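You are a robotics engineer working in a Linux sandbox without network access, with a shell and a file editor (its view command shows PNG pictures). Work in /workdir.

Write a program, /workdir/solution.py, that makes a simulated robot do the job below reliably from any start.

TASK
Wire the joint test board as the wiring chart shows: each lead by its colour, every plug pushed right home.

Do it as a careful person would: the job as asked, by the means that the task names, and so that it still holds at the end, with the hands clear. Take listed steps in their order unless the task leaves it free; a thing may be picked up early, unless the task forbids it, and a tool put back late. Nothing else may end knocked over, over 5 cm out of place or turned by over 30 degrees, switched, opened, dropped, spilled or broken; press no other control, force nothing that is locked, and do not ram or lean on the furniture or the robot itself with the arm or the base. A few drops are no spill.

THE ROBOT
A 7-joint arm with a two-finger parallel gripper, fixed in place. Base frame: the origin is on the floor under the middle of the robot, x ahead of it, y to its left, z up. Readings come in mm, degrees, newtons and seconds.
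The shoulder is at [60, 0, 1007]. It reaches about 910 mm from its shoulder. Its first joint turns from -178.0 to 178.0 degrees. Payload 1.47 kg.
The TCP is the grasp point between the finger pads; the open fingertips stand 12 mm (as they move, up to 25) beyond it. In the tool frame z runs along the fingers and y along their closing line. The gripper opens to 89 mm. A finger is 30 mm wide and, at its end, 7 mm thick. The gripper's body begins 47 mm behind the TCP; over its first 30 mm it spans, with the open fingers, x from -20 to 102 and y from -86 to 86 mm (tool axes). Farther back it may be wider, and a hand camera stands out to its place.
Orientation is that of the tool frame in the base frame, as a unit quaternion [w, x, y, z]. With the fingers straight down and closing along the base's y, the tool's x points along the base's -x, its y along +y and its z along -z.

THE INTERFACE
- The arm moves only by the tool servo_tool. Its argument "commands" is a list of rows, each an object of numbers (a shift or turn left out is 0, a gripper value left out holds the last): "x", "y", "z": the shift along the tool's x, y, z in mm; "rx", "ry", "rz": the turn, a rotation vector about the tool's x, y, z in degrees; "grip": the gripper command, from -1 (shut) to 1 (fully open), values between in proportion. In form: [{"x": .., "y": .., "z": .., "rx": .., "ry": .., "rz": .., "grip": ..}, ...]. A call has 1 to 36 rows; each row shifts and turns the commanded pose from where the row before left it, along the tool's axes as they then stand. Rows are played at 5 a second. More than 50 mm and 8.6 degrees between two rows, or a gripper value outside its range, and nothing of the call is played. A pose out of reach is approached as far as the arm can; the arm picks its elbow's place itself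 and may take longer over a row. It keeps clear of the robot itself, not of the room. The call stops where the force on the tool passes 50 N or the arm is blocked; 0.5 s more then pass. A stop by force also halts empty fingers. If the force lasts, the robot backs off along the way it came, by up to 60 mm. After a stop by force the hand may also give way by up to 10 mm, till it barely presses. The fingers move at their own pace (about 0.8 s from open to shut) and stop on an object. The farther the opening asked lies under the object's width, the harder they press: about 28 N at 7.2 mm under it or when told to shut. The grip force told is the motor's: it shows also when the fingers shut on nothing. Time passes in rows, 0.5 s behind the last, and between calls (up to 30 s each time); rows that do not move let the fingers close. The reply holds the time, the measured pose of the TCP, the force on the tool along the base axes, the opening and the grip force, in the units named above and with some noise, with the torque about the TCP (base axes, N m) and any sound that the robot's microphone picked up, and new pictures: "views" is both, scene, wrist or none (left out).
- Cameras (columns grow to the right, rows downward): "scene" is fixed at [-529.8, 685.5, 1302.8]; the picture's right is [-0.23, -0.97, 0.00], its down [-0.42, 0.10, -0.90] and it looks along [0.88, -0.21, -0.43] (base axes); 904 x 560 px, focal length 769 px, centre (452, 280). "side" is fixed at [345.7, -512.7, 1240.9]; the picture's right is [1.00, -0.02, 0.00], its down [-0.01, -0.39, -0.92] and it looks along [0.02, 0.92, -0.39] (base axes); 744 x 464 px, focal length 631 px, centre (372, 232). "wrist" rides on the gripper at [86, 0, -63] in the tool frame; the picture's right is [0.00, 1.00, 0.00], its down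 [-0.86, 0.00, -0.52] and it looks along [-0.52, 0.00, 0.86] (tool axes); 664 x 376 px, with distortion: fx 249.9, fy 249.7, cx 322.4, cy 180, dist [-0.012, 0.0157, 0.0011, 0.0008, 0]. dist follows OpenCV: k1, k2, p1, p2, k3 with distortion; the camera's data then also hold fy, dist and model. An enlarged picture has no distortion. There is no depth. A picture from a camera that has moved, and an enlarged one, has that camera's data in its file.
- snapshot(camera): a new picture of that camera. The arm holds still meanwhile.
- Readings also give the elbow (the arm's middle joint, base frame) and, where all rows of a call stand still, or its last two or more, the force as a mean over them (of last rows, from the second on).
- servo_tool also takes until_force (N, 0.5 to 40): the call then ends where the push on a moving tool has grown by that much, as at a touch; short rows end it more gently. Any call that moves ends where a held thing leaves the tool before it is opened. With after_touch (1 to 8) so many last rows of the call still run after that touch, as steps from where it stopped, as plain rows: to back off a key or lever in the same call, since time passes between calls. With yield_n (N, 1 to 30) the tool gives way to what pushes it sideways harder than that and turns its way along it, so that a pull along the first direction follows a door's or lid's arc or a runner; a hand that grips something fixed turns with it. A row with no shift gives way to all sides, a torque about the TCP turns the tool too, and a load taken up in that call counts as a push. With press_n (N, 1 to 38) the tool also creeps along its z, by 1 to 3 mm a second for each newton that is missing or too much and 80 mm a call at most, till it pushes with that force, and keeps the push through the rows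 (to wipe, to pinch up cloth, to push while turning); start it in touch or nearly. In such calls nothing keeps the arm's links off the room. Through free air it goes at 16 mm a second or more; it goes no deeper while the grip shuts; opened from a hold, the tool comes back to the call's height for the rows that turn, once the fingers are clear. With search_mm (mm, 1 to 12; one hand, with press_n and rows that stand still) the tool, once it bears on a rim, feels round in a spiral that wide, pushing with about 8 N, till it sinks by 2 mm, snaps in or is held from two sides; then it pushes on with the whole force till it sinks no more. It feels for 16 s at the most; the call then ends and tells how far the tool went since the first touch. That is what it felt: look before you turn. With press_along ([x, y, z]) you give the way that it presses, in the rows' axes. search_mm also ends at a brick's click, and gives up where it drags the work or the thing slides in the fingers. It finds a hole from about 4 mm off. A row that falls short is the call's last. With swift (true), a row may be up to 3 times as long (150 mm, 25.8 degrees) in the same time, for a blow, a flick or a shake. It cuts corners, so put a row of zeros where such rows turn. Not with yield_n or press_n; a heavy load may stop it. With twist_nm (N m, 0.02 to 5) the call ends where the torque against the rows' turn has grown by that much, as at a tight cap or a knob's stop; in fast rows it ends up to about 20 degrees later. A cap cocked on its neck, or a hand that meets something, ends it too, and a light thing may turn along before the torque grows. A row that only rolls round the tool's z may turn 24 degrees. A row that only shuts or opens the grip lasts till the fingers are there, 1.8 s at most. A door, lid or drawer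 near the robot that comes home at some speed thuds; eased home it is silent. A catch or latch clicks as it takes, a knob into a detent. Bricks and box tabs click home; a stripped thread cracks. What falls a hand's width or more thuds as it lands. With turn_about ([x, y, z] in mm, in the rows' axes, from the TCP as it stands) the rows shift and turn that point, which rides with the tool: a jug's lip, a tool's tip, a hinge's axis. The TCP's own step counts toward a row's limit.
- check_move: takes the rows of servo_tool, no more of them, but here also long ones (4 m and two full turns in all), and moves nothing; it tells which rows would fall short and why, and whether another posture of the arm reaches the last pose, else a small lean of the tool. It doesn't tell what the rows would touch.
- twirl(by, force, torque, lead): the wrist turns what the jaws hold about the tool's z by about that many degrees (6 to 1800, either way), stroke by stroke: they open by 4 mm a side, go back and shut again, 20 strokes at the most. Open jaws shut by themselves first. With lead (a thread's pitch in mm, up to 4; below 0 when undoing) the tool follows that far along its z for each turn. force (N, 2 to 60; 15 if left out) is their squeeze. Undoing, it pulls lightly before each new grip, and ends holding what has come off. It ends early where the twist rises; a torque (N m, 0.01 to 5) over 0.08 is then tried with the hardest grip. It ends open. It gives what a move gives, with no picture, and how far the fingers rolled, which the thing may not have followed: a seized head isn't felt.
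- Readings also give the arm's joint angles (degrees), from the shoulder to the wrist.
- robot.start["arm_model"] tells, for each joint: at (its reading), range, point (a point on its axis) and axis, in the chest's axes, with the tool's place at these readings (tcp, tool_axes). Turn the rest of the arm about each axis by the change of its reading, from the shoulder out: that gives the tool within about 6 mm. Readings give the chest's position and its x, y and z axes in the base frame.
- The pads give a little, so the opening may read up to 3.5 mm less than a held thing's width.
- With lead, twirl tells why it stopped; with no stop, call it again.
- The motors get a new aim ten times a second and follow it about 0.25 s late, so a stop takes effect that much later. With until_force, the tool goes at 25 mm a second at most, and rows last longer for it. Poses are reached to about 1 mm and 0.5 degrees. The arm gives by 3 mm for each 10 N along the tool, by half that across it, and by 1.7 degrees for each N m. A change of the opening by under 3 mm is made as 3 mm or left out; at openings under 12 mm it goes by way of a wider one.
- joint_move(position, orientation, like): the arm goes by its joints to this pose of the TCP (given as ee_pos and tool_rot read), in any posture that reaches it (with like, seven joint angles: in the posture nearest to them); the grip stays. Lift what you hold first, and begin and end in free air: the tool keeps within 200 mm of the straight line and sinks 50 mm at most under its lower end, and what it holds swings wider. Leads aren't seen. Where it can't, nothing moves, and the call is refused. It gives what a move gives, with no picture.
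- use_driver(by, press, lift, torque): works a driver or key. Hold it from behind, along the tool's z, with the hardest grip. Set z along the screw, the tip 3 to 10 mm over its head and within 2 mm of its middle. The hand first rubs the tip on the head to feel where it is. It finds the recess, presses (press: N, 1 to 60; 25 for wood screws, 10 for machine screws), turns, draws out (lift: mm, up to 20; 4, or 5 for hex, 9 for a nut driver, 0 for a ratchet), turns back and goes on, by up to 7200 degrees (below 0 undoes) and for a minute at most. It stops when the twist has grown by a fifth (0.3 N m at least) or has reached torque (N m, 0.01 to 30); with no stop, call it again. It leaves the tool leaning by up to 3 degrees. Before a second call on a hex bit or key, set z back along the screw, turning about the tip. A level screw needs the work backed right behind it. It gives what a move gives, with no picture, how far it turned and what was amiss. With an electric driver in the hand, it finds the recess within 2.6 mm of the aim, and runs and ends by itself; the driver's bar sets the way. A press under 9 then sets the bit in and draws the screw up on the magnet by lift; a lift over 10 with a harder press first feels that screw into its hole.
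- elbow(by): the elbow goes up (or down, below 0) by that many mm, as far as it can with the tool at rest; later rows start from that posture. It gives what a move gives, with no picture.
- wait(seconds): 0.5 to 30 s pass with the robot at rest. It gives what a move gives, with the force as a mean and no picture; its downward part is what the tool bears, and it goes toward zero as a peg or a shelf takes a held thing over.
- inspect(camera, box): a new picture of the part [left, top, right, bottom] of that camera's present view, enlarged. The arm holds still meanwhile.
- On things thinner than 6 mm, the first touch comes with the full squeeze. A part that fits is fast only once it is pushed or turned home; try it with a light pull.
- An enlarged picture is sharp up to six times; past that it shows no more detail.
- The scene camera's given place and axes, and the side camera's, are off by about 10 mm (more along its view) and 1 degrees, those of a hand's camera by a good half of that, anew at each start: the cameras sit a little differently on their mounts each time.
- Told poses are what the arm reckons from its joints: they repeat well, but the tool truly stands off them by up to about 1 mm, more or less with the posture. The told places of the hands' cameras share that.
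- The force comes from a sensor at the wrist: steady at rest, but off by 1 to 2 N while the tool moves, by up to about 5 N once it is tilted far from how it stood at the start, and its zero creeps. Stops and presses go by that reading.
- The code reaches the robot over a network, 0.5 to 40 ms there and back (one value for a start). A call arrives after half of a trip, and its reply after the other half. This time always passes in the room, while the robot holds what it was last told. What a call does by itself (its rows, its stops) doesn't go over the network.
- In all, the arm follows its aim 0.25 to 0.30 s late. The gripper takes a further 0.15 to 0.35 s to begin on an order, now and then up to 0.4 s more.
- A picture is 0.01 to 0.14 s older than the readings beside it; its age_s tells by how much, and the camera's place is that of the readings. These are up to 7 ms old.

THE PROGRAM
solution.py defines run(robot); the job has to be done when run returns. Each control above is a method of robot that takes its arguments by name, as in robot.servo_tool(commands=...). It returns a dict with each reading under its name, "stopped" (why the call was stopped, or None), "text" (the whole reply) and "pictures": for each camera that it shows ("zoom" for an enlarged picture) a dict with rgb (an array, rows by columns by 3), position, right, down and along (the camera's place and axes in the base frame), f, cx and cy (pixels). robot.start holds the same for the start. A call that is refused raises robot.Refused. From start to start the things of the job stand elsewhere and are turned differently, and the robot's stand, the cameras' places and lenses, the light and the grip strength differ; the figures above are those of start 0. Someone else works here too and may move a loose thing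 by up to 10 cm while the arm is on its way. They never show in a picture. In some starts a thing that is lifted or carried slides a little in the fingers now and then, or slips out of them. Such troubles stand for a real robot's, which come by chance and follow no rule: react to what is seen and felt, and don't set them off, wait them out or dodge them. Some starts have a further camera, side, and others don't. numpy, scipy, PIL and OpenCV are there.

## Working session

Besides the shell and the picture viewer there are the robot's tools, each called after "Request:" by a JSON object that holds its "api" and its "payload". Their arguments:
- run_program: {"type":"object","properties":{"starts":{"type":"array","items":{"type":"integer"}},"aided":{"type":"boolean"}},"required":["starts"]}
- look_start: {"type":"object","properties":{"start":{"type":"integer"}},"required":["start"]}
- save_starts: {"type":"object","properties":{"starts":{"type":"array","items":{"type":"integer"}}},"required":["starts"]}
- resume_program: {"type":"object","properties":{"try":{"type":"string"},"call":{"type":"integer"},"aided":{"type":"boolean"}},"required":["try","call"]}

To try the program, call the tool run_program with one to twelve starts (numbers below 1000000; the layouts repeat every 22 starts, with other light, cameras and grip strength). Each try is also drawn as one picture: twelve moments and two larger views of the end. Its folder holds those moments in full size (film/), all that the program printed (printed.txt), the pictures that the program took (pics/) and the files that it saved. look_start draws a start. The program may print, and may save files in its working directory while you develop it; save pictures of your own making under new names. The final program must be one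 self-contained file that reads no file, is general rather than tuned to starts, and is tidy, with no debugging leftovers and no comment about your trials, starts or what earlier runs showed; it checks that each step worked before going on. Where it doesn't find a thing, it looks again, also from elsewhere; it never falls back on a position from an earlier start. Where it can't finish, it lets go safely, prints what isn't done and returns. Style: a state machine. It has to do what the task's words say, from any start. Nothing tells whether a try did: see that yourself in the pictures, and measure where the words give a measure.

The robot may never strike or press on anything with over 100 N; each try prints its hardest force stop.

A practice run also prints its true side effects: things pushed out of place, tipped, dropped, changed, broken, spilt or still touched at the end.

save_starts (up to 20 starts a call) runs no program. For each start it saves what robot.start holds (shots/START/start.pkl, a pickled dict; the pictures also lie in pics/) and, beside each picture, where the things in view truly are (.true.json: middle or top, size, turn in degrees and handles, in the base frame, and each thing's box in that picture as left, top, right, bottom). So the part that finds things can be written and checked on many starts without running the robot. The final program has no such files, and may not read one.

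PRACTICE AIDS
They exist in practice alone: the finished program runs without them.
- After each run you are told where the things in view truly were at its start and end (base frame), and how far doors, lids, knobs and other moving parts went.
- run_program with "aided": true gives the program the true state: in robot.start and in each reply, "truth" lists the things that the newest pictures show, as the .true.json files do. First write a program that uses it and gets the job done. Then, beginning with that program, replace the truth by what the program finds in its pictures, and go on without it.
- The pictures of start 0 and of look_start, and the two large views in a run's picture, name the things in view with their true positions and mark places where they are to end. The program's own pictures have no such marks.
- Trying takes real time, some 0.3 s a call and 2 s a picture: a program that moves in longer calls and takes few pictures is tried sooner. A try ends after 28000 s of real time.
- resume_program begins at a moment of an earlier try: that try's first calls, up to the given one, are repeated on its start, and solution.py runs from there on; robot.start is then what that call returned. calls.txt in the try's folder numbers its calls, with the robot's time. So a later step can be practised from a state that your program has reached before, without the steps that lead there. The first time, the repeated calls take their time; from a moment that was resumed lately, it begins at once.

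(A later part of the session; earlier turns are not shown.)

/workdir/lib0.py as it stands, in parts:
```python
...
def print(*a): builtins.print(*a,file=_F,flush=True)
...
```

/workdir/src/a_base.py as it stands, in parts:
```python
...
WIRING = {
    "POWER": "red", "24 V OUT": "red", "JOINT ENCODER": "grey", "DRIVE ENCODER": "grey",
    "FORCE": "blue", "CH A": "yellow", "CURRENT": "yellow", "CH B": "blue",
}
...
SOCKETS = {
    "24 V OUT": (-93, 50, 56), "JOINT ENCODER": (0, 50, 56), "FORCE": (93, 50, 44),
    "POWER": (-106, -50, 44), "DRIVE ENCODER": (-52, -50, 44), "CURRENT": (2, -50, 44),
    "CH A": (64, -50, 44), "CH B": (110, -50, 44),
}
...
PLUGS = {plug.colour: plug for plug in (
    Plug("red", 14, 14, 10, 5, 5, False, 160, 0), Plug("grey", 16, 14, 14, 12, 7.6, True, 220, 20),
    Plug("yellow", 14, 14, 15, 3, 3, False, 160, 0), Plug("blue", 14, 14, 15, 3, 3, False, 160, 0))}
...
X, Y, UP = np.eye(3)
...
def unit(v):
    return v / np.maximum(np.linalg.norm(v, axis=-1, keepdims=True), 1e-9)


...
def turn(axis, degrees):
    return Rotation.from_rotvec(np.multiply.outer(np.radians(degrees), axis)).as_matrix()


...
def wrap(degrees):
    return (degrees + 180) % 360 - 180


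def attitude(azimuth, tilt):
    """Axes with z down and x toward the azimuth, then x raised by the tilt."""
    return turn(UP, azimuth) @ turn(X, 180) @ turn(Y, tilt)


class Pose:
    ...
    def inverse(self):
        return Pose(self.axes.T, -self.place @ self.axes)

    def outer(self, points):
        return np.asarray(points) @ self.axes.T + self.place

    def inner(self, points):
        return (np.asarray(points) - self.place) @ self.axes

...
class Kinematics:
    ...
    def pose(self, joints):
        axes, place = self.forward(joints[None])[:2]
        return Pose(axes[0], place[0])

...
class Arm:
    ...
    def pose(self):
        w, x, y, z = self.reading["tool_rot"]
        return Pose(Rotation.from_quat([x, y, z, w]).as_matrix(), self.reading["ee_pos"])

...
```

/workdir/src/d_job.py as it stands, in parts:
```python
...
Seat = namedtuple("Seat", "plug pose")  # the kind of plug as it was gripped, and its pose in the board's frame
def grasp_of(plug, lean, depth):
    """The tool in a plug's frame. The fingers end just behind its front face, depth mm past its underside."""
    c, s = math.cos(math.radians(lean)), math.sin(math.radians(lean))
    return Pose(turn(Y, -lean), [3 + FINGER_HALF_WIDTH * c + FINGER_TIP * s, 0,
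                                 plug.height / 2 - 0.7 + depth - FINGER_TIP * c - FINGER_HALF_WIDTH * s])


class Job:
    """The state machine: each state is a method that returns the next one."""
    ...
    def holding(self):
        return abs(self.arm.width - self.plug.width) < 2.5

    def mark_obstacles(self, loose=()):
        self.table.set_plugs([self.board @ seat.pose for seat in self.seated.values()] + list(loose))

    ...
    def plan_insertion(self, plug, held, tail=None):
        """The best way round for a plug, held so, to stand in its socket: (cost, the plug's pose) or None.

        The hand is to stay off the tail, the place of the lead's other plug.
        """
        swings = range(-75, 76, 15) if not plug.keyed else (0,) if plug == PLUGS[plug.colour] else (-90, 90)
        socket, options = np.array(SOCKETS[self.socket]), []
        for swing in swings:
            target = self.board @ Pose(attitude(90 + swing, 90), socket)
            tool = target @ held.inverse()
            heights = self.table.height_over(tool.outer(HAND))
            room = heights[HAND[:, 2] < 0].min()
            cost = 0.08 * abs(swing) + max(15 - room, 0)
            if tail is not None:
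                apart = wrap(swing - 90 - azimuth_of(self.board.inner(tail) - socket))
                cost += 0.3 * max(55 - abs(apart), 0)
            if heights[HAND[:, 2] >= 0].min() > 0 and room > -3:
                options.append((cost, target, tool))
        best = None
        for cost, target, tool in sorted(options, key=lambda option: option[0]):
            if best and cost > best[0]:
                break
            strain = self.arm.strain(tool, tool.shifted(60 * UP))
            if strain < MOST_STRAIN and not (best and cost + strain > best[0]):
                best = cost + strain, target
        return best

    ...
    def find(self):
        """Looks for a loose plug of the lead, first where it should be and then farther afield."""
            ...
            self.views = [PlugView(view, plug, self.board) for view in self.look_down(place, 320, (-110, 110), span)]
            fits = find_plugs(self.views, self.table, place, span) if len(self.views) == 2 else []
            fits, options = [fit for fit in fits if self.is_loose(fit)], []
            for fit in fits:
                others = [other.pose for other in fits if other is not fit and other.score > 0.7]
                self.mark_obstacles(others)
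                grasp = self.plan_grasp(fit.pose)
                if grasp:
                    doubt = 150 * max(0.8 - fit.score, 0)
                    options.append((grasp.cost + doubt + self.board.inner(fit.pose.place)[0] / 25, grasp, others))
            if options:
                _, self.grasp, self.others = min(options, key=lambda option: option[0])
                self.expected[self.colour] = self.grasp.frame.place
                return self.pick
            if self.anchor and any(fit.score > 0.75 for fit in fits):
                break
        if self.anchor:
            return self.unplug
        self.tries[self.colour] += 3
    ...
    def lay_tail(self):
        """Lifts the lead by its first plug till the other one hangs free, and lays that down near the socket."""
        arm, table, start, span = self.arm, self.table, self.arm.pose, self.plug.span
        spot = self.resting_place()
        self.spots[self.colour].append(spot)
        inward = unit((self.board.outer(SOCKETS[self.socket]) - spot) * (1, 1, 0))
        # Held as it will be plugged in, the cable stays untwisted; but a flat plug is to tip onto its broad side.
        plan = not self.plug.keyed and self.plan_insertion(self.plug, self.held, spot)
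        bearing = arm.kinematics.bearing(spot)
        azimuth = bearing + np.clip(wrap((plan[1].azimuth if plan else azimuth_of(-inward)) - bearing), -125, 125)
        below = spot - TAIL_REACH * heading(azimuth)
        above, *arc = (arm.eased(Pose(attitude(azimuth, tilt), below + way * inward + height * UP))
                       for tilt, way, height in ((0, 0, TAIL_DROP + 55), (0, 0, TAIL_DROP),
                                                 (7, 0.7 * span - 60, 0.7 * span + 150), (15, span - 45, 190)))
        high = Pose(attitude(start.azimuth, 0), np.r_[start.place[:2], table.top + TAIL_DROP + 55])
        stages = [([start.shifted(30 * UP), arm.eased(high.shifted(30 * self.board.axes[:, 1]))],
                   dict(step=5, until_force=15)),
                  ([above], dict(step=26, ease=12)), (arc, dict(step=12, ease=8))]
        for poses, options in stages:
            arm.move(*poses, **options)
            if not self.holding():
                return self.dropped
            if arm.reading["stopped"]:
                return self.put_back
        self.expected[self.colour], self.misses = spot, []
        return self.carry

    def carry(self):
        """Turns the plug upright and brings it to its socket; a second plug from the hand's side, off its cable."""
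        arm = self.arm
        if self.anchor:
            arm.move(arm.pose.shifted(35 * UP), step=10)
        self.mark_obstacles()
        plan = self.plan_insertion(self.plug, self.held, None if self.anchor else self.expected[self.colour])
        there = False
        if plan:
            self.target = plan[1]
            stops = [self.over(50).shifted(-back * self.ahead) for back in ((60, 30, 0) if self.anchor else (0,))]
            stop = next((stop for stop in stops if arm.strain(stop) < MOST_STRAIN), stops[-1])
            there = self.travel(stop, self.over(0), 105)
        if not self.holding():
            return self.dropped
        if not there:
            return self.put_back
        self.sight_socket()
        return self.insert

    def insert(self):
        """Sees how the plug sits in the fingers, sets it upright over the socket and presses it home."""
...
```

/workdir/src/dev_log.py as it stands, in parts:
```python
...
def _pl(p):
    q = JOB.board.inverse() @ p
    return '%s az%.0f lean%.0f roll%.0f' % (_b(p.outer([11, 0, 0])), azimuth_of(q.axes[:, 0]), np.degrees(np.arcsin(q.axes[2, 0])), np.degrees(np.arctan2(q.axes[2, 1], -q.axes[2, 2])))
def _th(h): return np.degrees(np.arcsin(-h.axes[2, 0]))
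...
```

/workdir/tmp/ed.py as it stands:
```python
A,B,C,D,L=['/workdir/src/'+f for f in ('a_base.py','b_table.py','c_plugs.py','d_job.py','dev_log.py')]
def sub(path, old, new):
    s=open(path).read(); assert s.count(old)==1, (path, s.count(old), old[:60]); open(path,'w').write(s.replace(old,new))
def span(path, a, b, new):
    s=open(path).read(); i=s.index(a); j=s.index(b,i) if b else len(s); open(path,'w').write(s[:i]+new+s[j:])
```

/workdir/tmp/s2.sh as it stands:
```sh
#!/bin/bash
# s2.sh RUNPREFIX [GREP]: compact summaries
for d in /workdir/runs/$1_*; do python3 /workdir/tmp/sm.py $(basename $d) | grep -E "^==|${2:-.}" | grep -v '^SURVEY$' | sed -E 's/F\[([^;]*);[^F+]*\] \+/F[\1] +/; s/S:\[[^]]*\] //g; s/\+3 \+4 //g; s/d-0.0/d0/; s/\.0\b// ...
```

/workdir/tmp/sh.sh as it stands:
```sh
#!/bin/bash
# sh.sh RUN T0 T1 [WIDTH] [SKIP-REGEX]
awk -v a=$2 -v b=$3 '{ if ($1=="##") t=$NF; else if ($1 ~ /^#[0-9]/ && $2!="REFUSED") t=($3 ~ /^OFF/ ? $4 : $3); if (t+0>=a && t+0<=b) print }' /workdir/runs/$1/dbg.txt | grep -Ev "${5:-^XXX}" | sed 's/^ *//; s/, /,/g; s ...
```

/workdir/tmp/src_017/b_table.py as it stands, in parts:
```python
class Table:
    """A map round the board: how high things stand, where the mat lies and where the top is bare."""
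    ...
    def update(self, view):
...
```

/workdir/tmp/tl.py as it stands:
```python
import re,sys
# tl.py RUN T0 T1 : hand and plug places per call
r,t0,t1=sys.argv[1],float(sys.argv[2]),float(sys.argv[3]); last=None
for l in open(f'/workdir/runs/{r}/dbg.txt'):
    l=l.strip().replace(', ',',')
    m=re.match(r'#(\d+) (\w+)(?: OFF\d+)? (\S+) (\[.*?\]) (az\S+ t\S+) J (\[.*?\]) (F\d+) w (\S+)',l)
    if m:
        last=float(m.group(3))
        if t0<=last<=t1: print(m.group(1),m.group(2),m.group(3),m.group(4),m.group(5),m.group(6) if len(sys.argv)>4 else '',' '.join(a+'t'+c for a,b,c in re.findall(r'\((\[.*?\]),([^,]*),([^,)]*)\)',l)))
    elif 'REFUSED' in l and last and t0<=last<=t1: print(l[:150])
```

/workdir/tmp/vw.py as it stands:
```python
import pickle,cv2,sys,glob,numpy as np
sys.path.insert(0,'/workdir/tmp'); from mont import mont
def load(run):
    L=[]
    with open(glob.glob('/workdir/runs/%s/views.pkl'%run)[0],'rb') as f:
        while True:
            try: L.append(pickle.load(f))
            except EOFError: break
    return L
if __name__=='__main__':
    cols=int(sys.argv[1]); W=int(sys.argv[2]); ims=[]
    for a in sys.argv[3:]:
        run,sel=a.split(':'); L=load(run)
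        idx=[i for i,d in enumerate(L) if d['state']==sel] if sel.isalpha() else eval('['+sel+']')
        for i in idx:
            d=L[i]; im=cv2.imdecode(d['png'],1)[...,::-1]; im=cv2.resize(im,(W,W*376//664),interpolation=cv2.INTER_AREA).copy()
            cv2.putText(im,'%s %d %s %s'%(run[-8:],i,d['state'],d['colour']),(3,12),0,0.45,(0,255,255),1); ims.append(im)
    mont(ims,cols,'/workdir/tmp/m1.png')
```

```bash
cd /workdir && python3 - <<'EOF'
import sys; sys.path.insert(0,'/workdir/tmp')
from ed import *
sub(D,'''            if tail is not None:
''','''            if not (self.anchor or plug.keyed):  # twisted to the left, the cable topples over and drags its end along
                cost += 0.2 * max(swing, 0)
            if tail is not None:
''')
sub(D,'''                    doubt = 150 * max(0.8 - fit.score, 0)
                    options.append((grasp.cost + doubt + self.board.inner(fit.pose.place)[0] / 25, grasp, others))
''','''                    # Held by its left plug, a round lead curls away from the board.
                    bias = self.board.inner(fit.pose.place)[0] / (25 if plug.keyed else 4)
                    options.append((grasp.cost + bias + 150 * max(0.8 - fit.score, 0), grasp, others))
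''')
sub(D,'''        inward = unit((self.board.outer(SOCKETS[self.socket]) - spot) * (1, 1, 0))
''','''        offset = (spot - self.board.outer(SOCKETS[self.socket])) * (1, 1, 0)
        inward = -unit(offset)
''')
sub(D,"self.expected[self.colour], self.misses = spot, []","self.expected[self.colour], self.misses = spot - offset + turn(UP, self.plug.drift) @ offset, []")
sub(D,'''        plan = self.plan_insertion(self.plug, self.held, None if self.anchor else self.expected[self.colour])
''','''        tail = None if self.anchor else self.expected[self.colour]
        plan = self.holding() and self.plan_insertion(self.plug, self.held, tail)
''')
sub(L,"np.degrees(np.arcsin(q.axes[2, 0])), np.degrees(np.arctan2","np.degrees(np.arcsin(np.clip(q.axes[2, 0], -1, 1))), np.degrees(np.arctan2")
EOF
./mk.sh dev_log.py && cd tmp && for s in 1 3; do SEED=$s N=$((s*6)) python3 smoke.py; done
```

```text
t 565.6999999999932 survey:None@27 dropped:grey@175 check:yellow@517 check:red@539 check:blue@562
t 477.79999999999194 survey:None@26 dropped:blue@419
```

Request:
{"api": "run_program", "payload": {"starts": [23,27,29,32,47,41,42,38], "aided": true}}

```text
start 23: the program ran to its end; ended at 534 s after 305 calls; force stops 0; side effects: none; picture: runs/020_start23/film.png
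truly, at the start (base frame, mm): red lead middle [478.0, 307.0, 761.0]; red plug middle [404.0, 242.0, 765.0], turned -35.0 degrees; red plug middle [443.0, 215.0, 765.0], turned -35.0 degrees; grey lead middle [324.0, 415.0, 761.0]; grey plug middle [249.0, 349.0, 765.0], turned -35.0 degrees; grey plug middle [288.0, 321.0, 765.0], turned -35.0 degrees; yellow lead middle [401.0, 361.0, 761.0]; yellow plug middle [325.0, 294.0, 765.0], turned -35.0 degrees; yellow plug middle [365.0, 267.0, 765.0], turned -35.0 degrees; blue lead middle [555.0, 253.0, 761.0]; blue plug middle [479.0, 186.0, 765.0], turned -35.0 degrees; blue plug middle [519.0, 159.0, 765.0], turned -35.0 degrees; kitting board middle [422.0, 309.0, 754.0], turned -35.0 degrees; joint test board middle [176.0, 613.0, 777.0], turned -40.0 degrees
truly, at the end (base frame, mm): red lead middle [98.0, 690.0, 902.0]; red plug middle [62.0, 642.0, 807.0], turned -56.0 degrees; red plug middle [136.0, 711.0, 819.0], turned 20.0 degrees; grey lead middle [147.0, 634.0, 837.0]; grey plug middle [104.0, 608.0, 805.0], turned -40.0 degrees; grey plug middle [207.0, 652.0, 817.0], turned -41.0 degrees; yellow lead middle [196.0, 575.0, 884.0]; yellow plug middle [193.0, 533.0, 805.0], turned -55.0 degrees; yellow plug middle [145.0, 573.0, 805.0], turned -40.0 degrees; blue lead middle [294.0, 548.0, 876.0]; blue plug middle [279.0, 592.0, 805.0], turned -39.0 degrees; blue plug middle [228.0, 503.0, 805.0], turned 35.0 degrees; joint test board middle [176.0, 613.0, 777.0], turned -40.0 degrees; test lamp switch middle [514.0, 711.0, 779.0], turned to 7.0 degrees (shut -7.0, open 7.0); kitting board middle [422.0, 309.0, 754.0], turned -35.0 degrees; violet test lamp middle [511.0, 743.0, 792.0], turned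 -173.0 degrees
truly, parts that move: test lamp switch turns from -7 (shut) to 7 (open) degrees: 7 at the start, 7 to 7 on the way, 7 at the end; tracker power switch turns from -7 (shut) to 7 (open) degrees: -7 at the start, -7 to -7 on the way, -7 at the end; log key slides from 0 (shut) to 5 (open) mm: -0 at the start, -0 to -0 on the way, -0 at the end
t 533.7 survey:None@34

start 27: the program ran to its end; ended at 591 s after 344 calls; force stops 0; side effects: none; picture: runs/020_start27/film.png
truly, at the start (base frame, mm): red lead middle [617.0, 179.0, 761.0]; red plug middle [534.0, 126.0, 765.0], turned -44.0 degrees; red plug middle [569.0, 93.0, 765.0], turned -44.0 degrees; grey lead middle [481.0, 309.0, 761.0]; grey plug middle [396.0, 255.0, 765.0], turned -44.0 degrees; grey plug middle [431.0, 222.0, 765.0], turned -44.0 degrees; yellow lead middle [549.0, 244.0, 761.0]; yellow plug middle [464.0, 189.0, 765.0], turned -44.0 degrees; yellow plug middle [499.0, 156.0, 765.0], turned -44.0 degrees; blue lead middle [686.0, 115.0, 761.0]; blue plug middle [600.0, 60.0, 765.0], turned -44.0 degrees; blue plug middle [635.0, 27.0, 765.0], turned -44.0 degrees; kitting board middle [562.0, 189.0, 754.0], turned -44.0 degrees
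truly, at the end (base frame, mm): red lead middle [228.0, 570.0, 901.0]; red plug middle [196.0, 517.0, 807.0], turned -51.0 degrees; red plug middle [264.0, 592.0, 819.0], turned 9.0 degrees; grey lead middle [289.0, 544.0, 856.0]; grey plug middle [240.0, 486.0, 805.0], turned -36.0 degrees; grey plug middle [340.0, 538.0, 817.0], turned -37.0 degrees; yellow lead middle [332.0, 445.0, 892.0]; yellow plug middle [336.0, 419.0, 805.0], turned -81.0 degrees; yellow plug middle [285.0, 455.0, 805.0], turned -51.0 degrees; blue lead middle [441.0, 438.0, 848.0]; blue plug middle [416.0, 485.0, 805.0], turned -65.0 degrees; blue plug middle [374.0, 392.0, 805.0], turned 100.0 degrees; joint test board middle [312.0, 497.0, 777.0], turned -35.0 degrees
truly, parts that move: test lamp switch turns from -7 (shut) to 7 (open) degrees: 7 at the start, 7 to 7 on the way, 7 at the end; tracker power switch turns from -7 (shut) to 7 (open) degrees: -7 at the start, -7 to -7 on the way, -7 at the end
t 591.1 survey:None@34 pick:grey@258 pick:grey@289

start 29: the program ran to its end; ended at 1011 s after 545 calls; force stops 0; side effects: none; picture: runs/020_start29/film.png
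truly, at the start (base frame, mm): red lead middle [636.0, 161.0, 761.0]; red plug middle [549.0, 115.0, 765.0], turned -48.0 degrees; red plug middle [581.0, 79.0, 765.0], turned -48.0 degrees; grey lead middle [512.0, 302.0, 761.0]; grey plug middle [423.0, 255.0, 765.0], turned -48.0 degrees; grey plug middle [455.0, 219.0, 765.0], turned -48.0 degrees; yellow lead middle [574.0, 231.0, 761.0]; yellow plug middle [485.0, 184.0, 765.0], turned -48.0 degrees; yellow plug middle [517.0, 148.0, 765.0], turned -48.0 degrees; blue lead middle [699.0, 91.0, 761.0]; blue plug middle [610.0, 43.0, 765.0], turned -48.0 degrees; blue plug middle [641.0, 7.0, 765.0], turned -48.0 degrees
truly, at the end (base frame, mm): red lead middle [300.0, 586.0, 902.0]; red plug middle [250.0, 552.0, 807.0], turned -74.0 degrees; red plug middle [343.0, 592.0, 819.0], turned -14.0 degrees; grey lead middle [338.0, 497.0, 886.0]; grey plug middle [390.0, 512.0, 817.0], turned -59.0 degrees; grey plug middle [278.0, 505.0, 805.0], turned 120.0 degrees; yellow lead middle [353.0, 443.0, 885.0]; yellow plug middle [337.0, 405.0, 805.0], turned -74.0 degrees; yellow plug middle [306.0, 459.0, 805.0], turned -60.0 degrees; blue lead middle [440.0, 382.0, 871.0]; blue plug middle [438.0, 432.0, 805.0], turned -74.0 degrees; blue plug middle [361.0, 365.0, 805.0], turned 15.0 degrees; joint test board middle [347.0, 486.0, 777.0], turned -59.0 degrees; kitting board middle [582.0, 176.0, 754.0], turned -48.0 degrees
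truly, parts that move: test lamp switch turns from -7 (shut) to 7 (open) degrees: 7 at the start, 7 to 7 on the way, 7 at the end; tracker power switch turns from -7 (shut) to 7 (open) degrees: -7 at the start, -7 to -7 on the way, -7 at the end; log key slides from 0 (shut) to 5 (open) mm: -0 at the start, -0 to -0 on the way, -0 at the end
t 1010.7 survey:None@35 unplug:grey@264 pick:grey@341 pick:grey@370 pick:grey@398 unplug:grey@424 unplug:grey@507 unplug:grey@587 unplug:grey@669

start 32: the program ran to its end; ended at 555 s after 303 calls; force stops 0; side effects: none; picture: runs/020_start32/film.png
truly, at the start (base frame, mm): red lead middle [608.0, 254.0, 761.0]; red plug middle [525.0, 200.0, 765.0], turned -43.0 degrees; red plug middle [560.0, 167.0, 765.0], turned -43.0 degrees; grey lead middle [470.0, 382.0, 761.0]; grey plug middle [386.0, 326.0, 765.0], turned -43.0 degrees; grey plug middle [421.0, 294.0, 765.0], turned -43.0 degrees; yellow lead middle [538.0, 318.0, 761.0]; yellow plug middle [455.0, 262.0, 765.0], turned -43.0 degrees; yellow plug middle [490.0, 230.0, 765.0], turned -43.0 degrees; blue lead middle [677.0, 191.0, 761.0]; blue plug middle [593.0, 135.0, 765.0], turned -43.0 degrees; blue plug middle [628.0, 102.0, 765.0], turned -43.0 degrees; kitting board middle [552.0, 264.0, 754.0], turned -43.0 degrees; joint test board middle [311.0, 544.0, 777.0], turned -39.0 degrees
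truly, at the end (base frame, mm): red lead middle [232.0, 622.0, 902.0]; red plug middle [198.0, 572.0, 807.0], turned -50.0 degrees; red plug middle [270.0, 642.0, 819.0], turned 7.0 degrees; grey lead middle [291.0, 561.0, 832.0]; grey plug middle [240.0, 538.0, 805.0], turned -38.0 degrees; grey plug middle [343.0, 583.0, 817.0], turned -40.0 degrees; yellow lead middle [330.0, 498.0, 890.0]; yellow plug middle [330.0, 465.0, 805.0], turned -70.0 degrees; yellow plug middle [282.0, 504.0, 805.0], turned -55.0 degrees; blue lead middle [436.0, 480.0, 847.0]; blue plug middle [415.0, 525.0, 805.0], turned -53.0 degrees; blue plug middle [366.0, 435.0, 805.0], turned 97.0 degrees; joint test board middle [311.0, 544.0, 777.0], turned -39.0 degrees
truly, parts that move: test lamp switch turns from -7 (shut) to 7 (open) degrees: 7 at the start, 7 to 7 on the way, 7 at the end; tracker power switch turns from -7 (shut) to 7 (open) degrees: -7 at the start, -7 to -7 on the way, -7 at the end; log key slides from 0 (shut) to 5 (open) mm: -0 at the start, -0 to -0 on the way, -0 at the end
t 554.9 survey:None@34

start 47: the program ran to its end; ended at 554 s after 307 calls; force stops 0; side effects: none; picture: runs/020_start47/film.png
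truly, at the start (base frame, mm): red lead middle [619.0, 275.0, 761.0]; red plug middle [530.0, 233.0, 765.0], turned -51.0 degrees; red plug middle [560.0, 196.0, 765.0], turned -51.0 degrees; grey lead middle [501.0, 421.0, 761.0]; grey plug middle [410.0, 378.0, 765.0], turned -51.0 degrees; grey plug middle [440.0, 340.0, 765.0], turned -51.0 degrees; yellow lead middle [560.0, 347.0, 761.0]; yellow plug middle [469.0, 304.0, 765.0], turned -51.0 degrees; yellow plug middle [499.0, 267.0, 765.0], turned -51.0 degrees; blue lead middle [679.0, 202.0, 761.0]; blue plug middle [587.0, 159.0, 765.0], turned -51.0 degrees; blue plug middle [617.0, 121.0, 765.0], turned -51.0 degrees; kitting board middle [566.0, 292.0, 754.0], turned -51.0 degrees
truly, at the end (base frame, mm): red lead middle [189.0, 660.0, 901.0]; red plug middle [152.0, 610.0, 807.0], turned -44.0 degrees; red plug middle [231.0, 673.0, 819.0], turned 2.0 degrees; grey lead middle [249.0, 608.0, 825.0]; grey plug middle [191.0, 572.0, 805.0], turned -45.0 degrees; grey plug middle [297.0, 608.0, 817.0], turned -45.0 degrees; yellow lead middle [281.0, 532.0, 884.0]; yellow plug middle [275.0, 491.0, 805.0], turned -59.0 degrees; yellow plug middle [230.0, 535.0, 805.0], turned -45.0 degrees; blue lead middle [381.0, 495.0, 869.0]; blue plug middle [364.0, 543.0, 805.0], turned -59.0 degrees; blue plug middle [308.0, 459.0, 805.0], turned 29.0 degrees; joint test board middle [263.0, 572.0, 777.0], turned -44.0 degrees
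truly, parts that move: test lamp switch turns from -7 (shut) to 7 (open) degrees: 7 at the start, 7 to 7 on the way, 7 at the end
t 553.6 survey:None@34

start 41: the program ran to its end; ended at 700 s after 396 calls; force stops 0; side effects: none; picture: runs/020_start41/film.png
truly, at the start (base frame, mm): red lead middle [605.0, 340.0, 761.0]; red plug middle [522.0, 286.0, 765.0], turned -43.0 degrees; red plug middle [558.0, 253.0, 765.0], turned -43.0 degrees; grey lead middle [467.0, 468.0, 761.0]; grey plug middle [383.0, 412.0, 765.0], turned -43.0 degrees; grey plug middle [419.0, 380.0, 765.0], turned -43.0 degrees; yellow lead middle [536.0, 403.0, 761.0]; yellow plug middle [452.0, 348.0, 765.0], turned -43.0 degrees; yellow plug middle [487.0, 315.0, 765.0], turned -43.0 degrees; blue lead middle [674.0, 276.0, 761.0]; blue plug middle [590.0, 220.0, 765.0], turned -43.0 degrees; blue plug middle [625.0, 188.0, 765.0], turned -43.0 degrees; kitting board middle [550.0, 349.0, 754.0], turned -43.0 degrees
truly, at the end (base frame, mm): red lead middle [144.0, 713.0, 899.0]; red plug middle [113.0, 656.0, 807.0], turned -40.0 degrees; red plug middle [185.0, 726.0, 819.0], turned 6.0 degrees; grey lead middle [201.0, 650.0, 838.0]; grey plug middle [155.0, 622.0, 805.0], turned -39.0 degrees; grey plug middle [258.0, 668.0, 817.0], turned -40.0 degrees; yellow lead middle [253.0, 594.0, 879.0]; yellow plug middle [246.0, 550.0, 805.0], turned -53.0 degrees; yellow plug middle [197.0, 589.0, 805.0], turned -39.0 degrees; blue lead middle [352.0, 565.0, 868.0]; blue plug middle [330.0, 610.0, 804.0], turned -53.0 degrees; blue plug middle [282.0, 521.0, 805.0], turned 35.0 degrees; joint test board middle [227.0, 629.0, 777.0], turned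 -39.0 degrees
truly, parts that move: test lamp switch turns from -7 (shut) to 7 (open) degrees: 7 at the start, 7 to 7 on the way, 7 at the end; tracker power switch turns from -7 (shut) to 7 (open) degrees: -7 at the start, -7 to -7 on the way, -7 at the end; log key slides from 0 (shut) to 5 (open) mm: -0 at the start, -0 to -0 on the way, -0 at the end
t 700.0 survey:None@33 pick:yellow@466 pick:yellow@493 pick:yellow@517 unplug:yellow@543

start 42: the program ran to its end; ended at 825 s after 444 calls; force stops 0; side effects: none; picture: runs/020_start42/film.png
truly, at the start (base frame, mm): red lead middle [649.0, 223.0, 761.0]; red plug middle [559.0, 182.0, 765.0], turned -51.0 degrees; red plug middle [590.0, 145.0, 765.0], turned -51.0 degrees; grey lead middle [532.0, 370.0, 761.0]; grey plug middle [440.0, 327.0, 765.0], turned -51.0 degrees; grey plug middle [470.0, 290.0, 765.0], turned -51.0 degrees; yellow lead middle [590.0, 297.0, 761.0]; yellow plug middle [499.0, 254.0, 765.0], turned -51.0 degrees; yellow plug middle [529.0, 217.0, 765.0], turned -51.0 degrees; blue lead middle [708.0, 150.0, 761.0]; blue plug middle [617.0, 108.0, 765.0], turned -51.0 degrees; blue plug middle [647.0, 70.0, 765.0], turned -51.0 degrees; kitting board middle [596.0, 241.0, 754.0], turned -51.0 degrees
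truly, at the end (base frame, mm): red lead middle [272.0, 679.0, 887.0]; red plug middle [327.0, 668.0, 819.0], turned -74.0 degrees; red plug middle [234.0, 629.0, 807.0], turned -78.0 degrees; grey lead middle [333.0, 566.0, 896.0]; grey plug middle [373.0, 588.0, 817.0], turned -61.0 degrees; grey plug middle [261.0, 582.0, 805.0], turned -61.0 degrees; yellow lead middle [336.0, 529.0, 880.0]; yellow plug middle [319.0, 482.0, 805.0], turned -60.0 degrees; yellow plug middle [287.0, 536.0, 805.0], turned 29.0 degrees; blue lead middle [420.0, 457.0, 872.0]; blue plug middle [419.0, 507.0, 805.0], turned -74.0 degrees; blue plug middle [341.0, 442.0, 805.0], turned 14.0 degrees; joint test board middle [330.0, 563.0, 777.0], turned -60.0 degrees; kitting board middle [597.0, 241.0, 754.0], turned -51.0 degrees
truly, parts that move: test lamp switch turns from -7 (shut) to 7 (open) degrees: 7 at the start, 7 to 7 on the way, 7 at the end
t 824.9 survey:None@35 unplug:grey@288 pick:grey@363 pick:grey@387 pick:grey@414 unplug:grey@439 pick:grey@513

start 38: the program ran to its end; ended at 856 s after 454 calls; force stops 0; side effects: none; picture: runs/020_start38/film.png
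truly, at the start (base frame, mm): red lead middle [618.0, 244.0, 761.0]; red plug middle [533.0, 194.0, 765.0], turned -45.0 degrees; red plug middle [567.0, 160.0, 765.0], turned -45.0 degrees; grey lead middle [486.0, 379.0, 761.0]; grey plug middle [400.0, 327.0, 765.0], turned -45.0 degrees; grey plug middle [434.0, 293.0, 765.0], turned -45.0 degrees; yellow lead middle [552.0, 311.0, 761.0]; yellow plug middle [466.0, 260.0, 765.0], turned -45.0 degrees; yellow plug middle [499.0, 226.0, 765.0], turned -45.0 degrees; blue lead middle [685.0, 178.0, 761.0]; blue plug middle [598.0, 126.0, 765.0], turned -45.0 degrees; blue plug middle [631.0, 92.0, 765.0], turned -45.0 degrees; kitting board middle [564.0, 257.0, 754.0], turned -45.0 degrees
truly, at the end (base frame, mm): red lead middle [215.0, 584.0, 903.0]; red plug middle [191.0, 530.0, 807.0], turned -52.0 degrees; red plug middle [241.0, 618.0, 819.0], turned 26.0 degrees; grey lead middle [275.0, 553.0, 835.0]; grey plug middle [241.0, 509.0, 805.0], turned -23.0 degrees; grey plug middle [327.0, 582.0, 817.0], turned -24.0 degrees; yellow lead middle [349.0, 514.0, 840.0]; yellow plug middle [349.0, 465.0, 805.0], turned -66.0 degrees; yellow plug middle [291.0, 489.0, 805.0], turned 8.0 degrees; blue lead middle [442.0, 518.0, 840.0]; blue plug middle [413.0, 547.0, 805.0], turned 9.0 degrees; blue plug middle [392.0, 448.0, 805.0], turned 99.0 degrees; joint test board middle [308.0, 536.0, 777.0], turned -22.0 degrees
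truly, parts that move: test lamp switch turns from -7 (shut) to 7 (open) degrees: 7 at the start, 7 to 7 on the way, 7 at the end; tracker power switch turns from -7 (shut) to 7 (open) degrees: -7 at the start, -7 to -7 on the way, -7 at the end; log key slides from 0 (shut) to 5 (open) mm: -0 at the start, -0 to -0 on the way, -0 at the end
t 855.9 survey:None@35 unplug:blue@526 unplug:blue@603 unplug:blue@679 unplug:blue@754
```

```bash
cd /workdir/tmp && ./s2.sh 020 "gre [JD]" 190; ./s2.sh 020 "blu (FORC|CHB)" 150 | grep -A12 "start38"; ./s2.sh 020 "yel" 190 | grep -A8 "start41"; ./s2.sh 020 "blu CHB" 100 | grep -v "^==" | head -7
```

```text
== 020_start23
154 gre JOIN F[0.89 [273,-153,16]L1] (c5 th28 d0 w16) spot[218,19] land(199,36,13)t74 sw0 H0.83/28 SNAP
229 gre DRIV F[0.90 [230,147,8]L11] (c4 th28 d1.5 w16) sw0 H0.80/28 SNAP
== 020_start27
150 gre JOIN F[0.92 [256,-158,17]L1] (c5 th28 d1.5 w15.9) spot[218,19] land(198,22,18)t83 sw0 H0.86/28 SNAP
228 gre DRIV F[0.83 [196,23,14]L2] (c17 th24 d3 w20)
258 gre DRIV F[0.90 [196,24,16]L6] (c13 th28 d3 w20.3)
289 gre DRIV F[0.92 [196,24,16]L7] (c18 th28 d-1.5 w15.9) sw0 H0.90/27 SNAP
== 020_start29
153 gre JOIN F[0.92 [236,-57,16]L1] (c5 th28 d0 w16) spot[218,19] land(197,20,18)t75 sw0 H0.88/28 SNAP
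228 gre DRIV F[0.86 [152,70,16]L26] UNPLUG <pop> spot[211,-11] land(190,-5,21)t74 sw0 H0.90/28 SNAP
310 gre DRIV F[0.84 [154,29,19]L35] (c41 th34 d-1.5 w20.8)
341 gre DRIV F[0.85 [155,28,18]L36] (c56 th28 d-3 w18)
370 gre DRIV F[0.88 [156,29,18]L35] (c45 th34 d0 w20.8)
398 gre DRIV UNPLUG <pop> spot[220,50] land(203,48,20)t73 sw0 H0.91/28 SNAP
471 gre DRIV F[0.89 [156,68,13]L14] UNPLUG <pop> spot[218,81] land(197,71,22)t71 sw0 H0.89/28 SNAP
552 gre DRIV F[0.90 [156,79,14]L14] UNPLUG <pop> spot[211,111] land(187,106,17)t83 sw0 H0.88/28 SNAP
633 gre DRIV F[0.78 [131,112,9]L1] UNPLUG <pop> spot[187,167] land(165,125,10)t79 sw0 H0.87/28 SNAP
714 gre DRIV F[0.81 [145,128,8]L5] (c33 th20 d0 w14.4) sw90 H0.87/19 SNAP
== 020_start32
174 gre JOIN F[0.87 [242,-128,15]L1] (c6 th28 d0 w16) spot[218,19] land(202,15,18)t82 sw-0 H0.84/27 SNAP
253 gre DRIV F[0.85 [200,14,19]L-3] (c18 th28 d0 w14) sw90 H0.79/27 SNAP
== 020_start38
151 gre JOIN F[0.84 [208,-179,16]L1] (c7 th28 d0 w16) spot[218,19] land(196,28,13)t72 sw0 H0.84/27 SNAP
230 gre DRIV F[0.65 [185,215,10]L3] (c36 th34 d-3 w16.8) sw0 H0.74/33 nosnap SNAP nosnap
== 020_start41
168 gre JOIN F[0.89 [305,-76,16]L1] (c6 th28 d0 w15.9) spot[218,19] land(213,36,14)t71 sw-0 H0.86/28 SNAP
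246 gre DRIV F[0.91 [219,72,9]L14] (c3 th28 d6 w15.9) sw-0 H0.87/28 SNAP
== 020_start42
174 gre JOIN F[0.92 [259,-22,16]L2] (c5 th28 d0 w16) spot[218,19] land(201,4,14)t71 sw0 H0.92/23 SNAP
254 gre DRIV F[0.84 [149,56,20]L41] UNPLUG <pop> spot[211,-11] land(186,-16,13)t71 sw0 H0.89/26 SNAP
335 gre DRIV F[0.83 [154,27,18]L33] (c44 th28 d-3 w17.2)
363 gre DRIV F[0.88 [155,27,16]L32] +3 LOST(None)
387 gre DRIV F[0.87 [155,27,16]L31] +3 LOST(None)
414 gre DRIV UNPLUG <pop> spot[220,50] land(185,12,15)t68 sw0 H0.89/27 SNAP
485 gre DRIV F[0.79 [157,42,18]L36] (c29 th28 d0 w20.8)
513 gre DRIV F[0.87 [157,42,17]L36] (c34 th34 d-1.5 w16) sw0 H0.80/27 SNAP
== 020_start47
170 gre JOIN F[0.87 [288,-45,18]L0] (c4 th28 d1.5 w16.1) spot[218,19] land(194,34,14)t74 sw0 H0.82/28 SNAP
246 gre DRIV F[0.89 [215,141,9]L14] (c2 th28 d4.5 w16.1) sw0 H0.88/27 SNAP
== 020_start38
304 blu FORC F[0.95 [467,-289,15]L2] (c16 th28 d-1.5 w14) spot[251,28] land(245,51,10)t72 sw0 H0.94/27 SNAP
490 blu CHB F[0.93 [233,60,9]L-23] UNPLUG <pop> spot[253,50] land(240,66,10)t72 sw30 H0.93/34 SNAP
568 blu CHB F[0.98 [217,78,9]L-20] UNPLUG <pop> spot[243,-5] land(237,15,10)t75 sw30 H0.91/28 SNAP
645 blu CHB F[0.93 [205,43,10]L-18] UNPLUG <pop> spot[283,37] land(287,47,9)t77 sw30 H0.90/28 SNAP
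720 blu CHB F[0.96 [219,72,9]L-18] UNPLUG <pop> spot[229,-35] land(238,-26,17)t81 sw30 H0.92/27 SNAP
796 blu CHB F[0.94 [206,10,14]L-4] (c16 th20 d0 w14) sw30 H0.94/19 SNAP
== 020_start41
295 blu FORC F[0.96 [586,-97,16]L2] (c15 th24 d0 w14.1) spot[253,50] land(246,71,17)t77 sw-15 H0.99/23 SNAP
634 blu CHB F[0.92 [249,73,16]L-1] (c29 th5 d0 w14.1) sw-15 H1.00/5 SNAP
== 020_start42
565 blu FORC F[0.96 [537,21,16]L2] (c21 th24 d-1.5 w14.4) spot[253,50] land(246,67,18)t74 sw-15 H0.93/24 SNAP
760 blu CHB F[0.94 [243,70,16]L1] (c15 th20 d0 w14) sw-15 H0.94/19 SNAP
== 020_start41
365 yel CHA F[0.97 [399,-83,16]L1] (c6 th28 d0 w14.1) spot[224,-50] land(225,-32,17)t73 sw-15 H0.98/27 SNAP
437 yel CURR F[0.94 [222,-30,11]L1] (c36 th20 d-1.5 w15.2)
466 yel CURR F[0.95 [222,-34,11]L0] (c27 th16 d3 w19.6)
493 yel CURR F[0.96 [221,-36,11]L0] (c22 th24 d0 w15.5)
517 yel CURR UNPLUG <pop> spot[221,-83] land(213,-71,13)t63 sw-15 H0.99/28 SNAP
585 yel CURR F[0.97 [206,-71,13]L7] (c18 th28 d1.5 w14.1) sw-0 H0.99/28 SNAP
== 020_start42
638 yel CHA F[0.96 [399,0,17]L1] (c5 th28 d0 w14) spot[224,-50] land(222,-26,15)t77 sw0 H0.97/28 SNAP
471 blu CHB F[0.84 [239,72,6]L2] (c24 th20 d-1.5 w14) sw-15 H0.97/19 SNAP
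533 blu CHB F[0.92 [250,63,7]L-1] (c19 th24 d-1.5 w13.9) sw45 H0.98/24 SNAP
948 blu CHB F[0.95 [240,66,16]L1] (c6 th28 d0 w14) sw-15 H0.94/28 SNAP
492 blu CHB F[0.95 [245,70,8]L8] (c13 th24 d0 w14) sw45 H0.99/22 SNAP
490 blu CHB F[0.93 [233,60,9]L-23] UNPLUG <pop> spot[253,50] land(240,66,10)t72 sw30 H0.93/34 SNAP
568 blu CHB F[0.98 [217,78,9]L-20] UNPLUG <pop> spot[243,-5] land(237,15,10)t75 sw30 H0.91/28 SNAP
645 blu CHB F[0.93 [205,43,10]L-18] UNPLUG <pop> spot[283,37] land(287,47,9)t77 sw30 H0.90/28 SNAP
```

```bash
cd /workdir/tmp && python3 tl.py 020_start29 196 222 | cut -c1-100; python3 tl.py 020_start47 214 236 | cut -c1-100; ./sh.sh 020_start27 240 312 130 "^ *#|look" | cut -c1-130 | head -24
```

```text
116 move 198.7 [158,27,380] az-8 t-0  [154,28,352]t62 [224,11,70]t4
117 move 206.5 [36,45,262] az-8 t10  [36,46,234]t52 [205,17,28]t40
118 move 209.2 [-14,52,190] az-8 t15  [-11,52,163]t47 [197,20,18]t75
119 leg 211.0 [-7,40,170] az34 t46  [4,57,151]t24 [199,20,23]t62
120 leg 212.8 [0,29,149] az90 t60  [-2,51,132]t2 [149,74,18]t59
123 move 216.0 [27,29,120] az90 t60  [25,51,103]t2 [149,74,17]t63
125 move 221.1 [0,29,102] az91 t60  [-1,52,85]t2 [150,73,15]t67
116 move 216.8 [158,28,380] az-8 t-3  [230,37,69]t4 [153,34,354]t65
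117 move 224.6 [35,46,261] az-8 t4  [190,35,22]t39 [34,52,234]t58
118 move 227.3 [-15,53,190] az-9 t8  [194,34,14]t74 [-14,59,164]t54
119 leg 229.2 [-7,42,170] az37 t42  [203,36,12]t78 [1,60,151]t28
120 leg 231.0 [1,29,149] az90 t60  [204,70,12]t70 [0,52,132]t2
123 move 234.4 [26,29,119] az90 t60  [205,71,12]t72 [26,51,102]t1
> fit_nearby alone 0.80 [196,23,14] az-163 lean0 roll-156 | joint [196,23,14] az-163 lean0 roll-157
> plan_grasp cost 17 w16 [196,23,14] az-163 lean0 roll3 theta 24 depth 3
> fit_nearby alone 0.72 [198,24,14] az-163 lean-0 roll-155 | joint [196,23,14] az-163 lean0 roll-156
> plan_grasp cost 17 w16 [196,23,14] az-163 lean0 roll4 theta 24 depth 3
> find_plugs ['0.90 [196,24,16] az-163 lean6 roll13']
> plan_grasp cost 10 w16 [196,24,16] az-163 lean6 roll13 theta 28 depth 1.5
> fit_nearby alone 0.84 [197,24,14] az-164 lean2 roll17 | joint [196,24,15] az-164 lean2 roll16
> plan_grasp cost 17 w16 [196,24,15] az-164 lean2 roll-4 theta 28 depth 3
> fit_nearby alone 0.64 [195,24,15] az-164 lean2 roll20 | joint [196,24,15] az-164 lean2 roll16
> plan_grasp cost 13 w16 [196,24,15] az-164 lean2 roll-4 theta 28 depth 3
> find_plugs ['0.92 [196,24,16] az-163 lean7 roll10']
> plan_grasp cost 8 w16 [196,24,16] az-163 lean7 roll10 theta 28 depth 3
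> fit_nearby alone 0.83 [197,24,14] az-164 lean2 roll-167 | joint [196,24,15] az-163 lean3 roll-167
> plan_grasp cost 12 w16 [196,24,15] az-163 lean3 roll13 theta 28 depth -0
> fit_nearby alone 0.79 [198,25,15] az-163 lean2 roll-163 | joint [196,24,15] az-163 lean2 roll-166
> plan_grasp cost 18 w16 [196,24,15] az-163 lean2 roll14 theta 28 depth -1.5
```

```bash
cd /workdir/tmp && python3 - <<'EOF'
from vw import load
for r,c,s in (('020_start38','blue','CH B'),('020_start29','grey','DRIVE ENCODER'),('020_start27','grey','DRIVE ENCODER'),('020_start41','yellow','CURRENT')):
    L=load(r); print(r,[(i,d['state'][:4]) for i,d in enumerate(L) if d['socket']==s and d['state'] in('find','pick')][:12])
EOF
```

```text
020_start38 [(48, 'find'), (49, 'find'), (52, 'find'), (53, 'find'), (56, 'find'), (57, 'find'), (60, 'find'), (61, 'find'), (64, 'find'), (65, 'find'), (66, 'pick'), (67, 'pick')]
020_start29 [(24, 'find'), (25, 'find'), (28, 'find'), (29, 'find'), (30, 'pick'), (31, 'pick'), (32, 'find'), (33, 'find'), (34, 'pick'), (35, 'pick'), (36, 'find'), (37, 'find')]
020_start27 [(24, 'find'), (25, 'find'), (26, 'pick'), (27, 'pick'), (28, 'find'), (29, 'find'), (30, 'pick'), (31, 'pick'), (32, 'find'), (33, 'find'), (34, 'pick'), (35, 'pick')]
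020_start41 [(42, 'find'), (43, 'find'), (44, 'pick'), (45, 'pick'), (46, 'find'), (47, 'find'), (48, 'pick'), (49, 'pick'), (50, 'find'), (51, 'find'), (52, 'pick'), (53, 'pick')]
```

```bash
cd /workdir/tmp && python3 vw.py 3 500 020_start38:48,49 020_start29:24 020_start27:24,26,27 020_start41:42,44,45
```

```text
(no output)
```

View /workdir/tmp/m1.png

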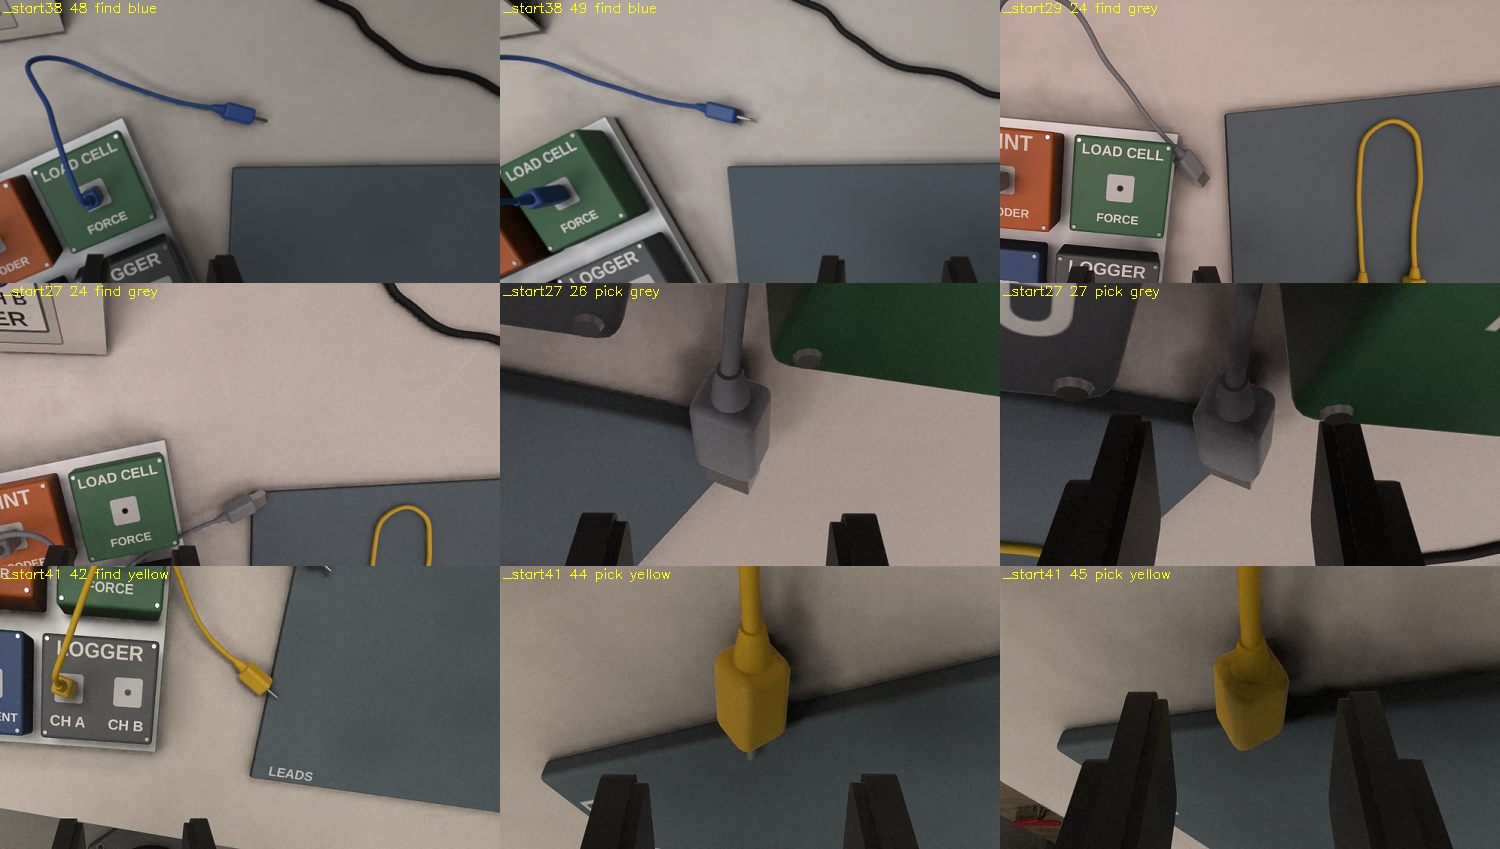

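```bash
cd /workdir/tmp && cat > t35.py <<'EOF'
import glob,re,os,sys
for d in sorted(glob.glob('/workdir/runs/*'))[:]:
    r=os.path.basename(d)
    if r[:3]<sys.argv[1] or r[:3]=='018': continue
    s=open(d+'/dbg.txt').read().replace(', ',',')
    a=s.find('## find grey JOINT'); b=s.find('## find grey DRIVE')
    if b<0: continue
    seg=s[a:b]; 
    if 'dropped' in seg: continue
    f=re.findall(r"\[(-?\d+),(-?\d+),\d+\]",re.search(r"> find_plugs (.*)",seg).group(1))[:2]
    g=re.findall(r"> plan_grasp cost \d+ w(\d+) \[(-?\d+)",seg)[-1]
    side='?' if len(f)<2 else 'L' if abs(int(g[1])-min(int(x[0]) for x in f))<15 else 'R'
    e=re.search(r"> find_plugs \['([^']*)'",s[b:]).group(1)
    land=re.findall(r"\(\[(-?\d+),(-?\d+),(-?\d+)\],[^,]*,(\d+)\)",seg[:seg.find('## carry')].splitlines()[-1]); land=min(land,key=lambda x:int(x[2])) if land else ''
    print(side,r,'L%d'%(int(r.split('start')[1])%22),','.join(land),'->',e[5:])
EOF
python3 t35.py 017 | sort
cat > t36.py <<'EOF'
import sys,pickle,numpy as np,glob,os
from vw import load
G={}; exec(''.join(open('/workdir/src/'+f).read() for f in ('a_base.py','b_table.py','c_plugs.py','d_job.py')),G); globals().update(G)
done=set()
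for d in sorted(glob.glob('/workdir/runs/0[12]*'))[::-1]:
    run=os.path.basename(d); n=int(run.split('start')[1])%22
    if n in done or run[:3]<'015' or run[:3]=='018': continue
    done.add(n); v=load(run)[-1]
    class R: start=pickle.load(open('/workdir/shots/%d/start.pkl'%n,'rb'))
    j=Job(R); j.board=Pose(*v['board']); j.table=Table(j.board); j.colour='blue'; out=[]
    for sock,skip in (('CH B',('FORCE','CH B')),('FORCE',('FORCE',))):
        j.socket=sock; j.seated={k:Seat(PLUGS[c],Pose(attitude(90,90),SOCKETS[k])) for k,c in WIRING.items() if k not in skip}; j.mark_obstacles()
        for th in (28,20,11):
            p=j.plan_insertion(PLUGS['blue'],grasp_of(PLUGS['blue'],th,1.5).inverse())
            out.append('%d/c%d'%(round(wrap(p[1].azimuth-j.table.yaw-90)),p[0]) if p else '-')
    print(n,j.board.inner(j.arm.kinematics.shoulder)[:2].round(),*out)
EOF
python3 t36.py
```

```text
L 020_start29 L7 197,20,18,75 -> [152,70,16] az137 lean26 roll-24
L 020_start42 L20 201,4,14,71 -> [149,56,20] az130 lean41 roll150
R 017_start15 L15 197,25,19,73 -> [251,89,18] az-173 lean9 roll3
R 017_start18 L18 203,22,19,82 -> [202,22,19] az-163 lean-6 roll-90
R 017_start2 L2 205,34,21,72 -> [218,159,9] az-142 lean18 roll-92
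R 019_start25 L3 201,55,14,72 -> [216,179,9] az-150 lean13 roll6
R 019_start26 L4 200,19,15,90 -> [202,19,16] az-165 lean-0 roll-104
R 019_start30 L8 205,22,18,82 -> [202,21,17] az-165 lean-6 roll-92
R 019_start34 L12 189,67,15,72 -> [186,75,14] az-143 lean24 roll-174
R 019_start36 L14 202,87,14,71 -> [220,176,9] az-152 lean11 roll5
R 019_start40 L18 208,40,14,70 -> [238,132,10] az-158 lean6 roll11
R 020_start23 L1 199,36,13,74 -> [230,147,8] az-155 lean11 roll-175
R 020_start27 L5 198,22,18,83 -> [196,23,14] az-164 lean2 roll12
R 020_start32 L10 202,15,18,82 -> [200,14,19] az-171 lean-3 roll-106
R 020_start38 L16 196,28,13,72 -> [185,215,10] az-136 lean3 roll-101
R 020_start41 L19 213,36,14,71 -> [219,72,9] az168 lean14 roll176
R 020_start47 L3 194,34,14,74 -> [215,141,9] az-142 lean14 roll178
3 [ 251. -552.] -15/c2 -15/c7 -15/c12 60/c4 60/c6 60/c11
20 [ 354. -514.] -15/c1 -15/c4 0/c11 60/c4 60/c6 75/c12
19 [ 262. -595.] -15/c1 -15/c5 -15/c11 60/c4 60/c6 60/c11
16 [ -27. -591.] 0/c4 0/c6 15/c14 60/c4 60/c6 60/c11
10 [ 146. -581.] -15/c5 -15/c8 -15/c14 60/c4 60/c6 60/c11
7 [ 268. -495.] -15/c2 -15/c9 -15/c15 60/c4 60/c6 75/c12
5 [  79. -551.] -15/c7 15/c13 15/c16 60/c4 60/c6 60/c11
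1 [ 304. -546.] -15/c1 -15/c6 -15/c11 60/c4 60/c6 60/c12
18 [ 157. -649.] -15/c3 -15/c6 -15/c14 60/c4 60/c6 60/c11
14 [ 185. -643.] -15/c2 -15/c5 -15/c12 60/c4 60/c6 60/c11
12 [ 524. -268.] -15/c5 -15/c7 -15/c11 75/c8 75/c13 75/c22
8 [ 104. -630.] -15/c3 -15/c8 30/c19 60/c4 60/c6 60/c11
4 [ 405. -425.] 0/c0 -15/c4 0/c13 60/c5 75/c8 75/c15
2 [ 160. -612.] -15/c3 -15/c7 -15/c12 60/c4 60/c6 60/c11
15 [ 219. -454.] -15/c12 75/c26 75/c33 60/c4 60/c7 75/c13
21 [ 454. -507.] 0/c0 0/c3 -15/c8 60/c4 60/c7 75/c12
0 [   4. -541.] 15/c7 15/c10 15/c17 60/c4 60/c6 60/c11
```

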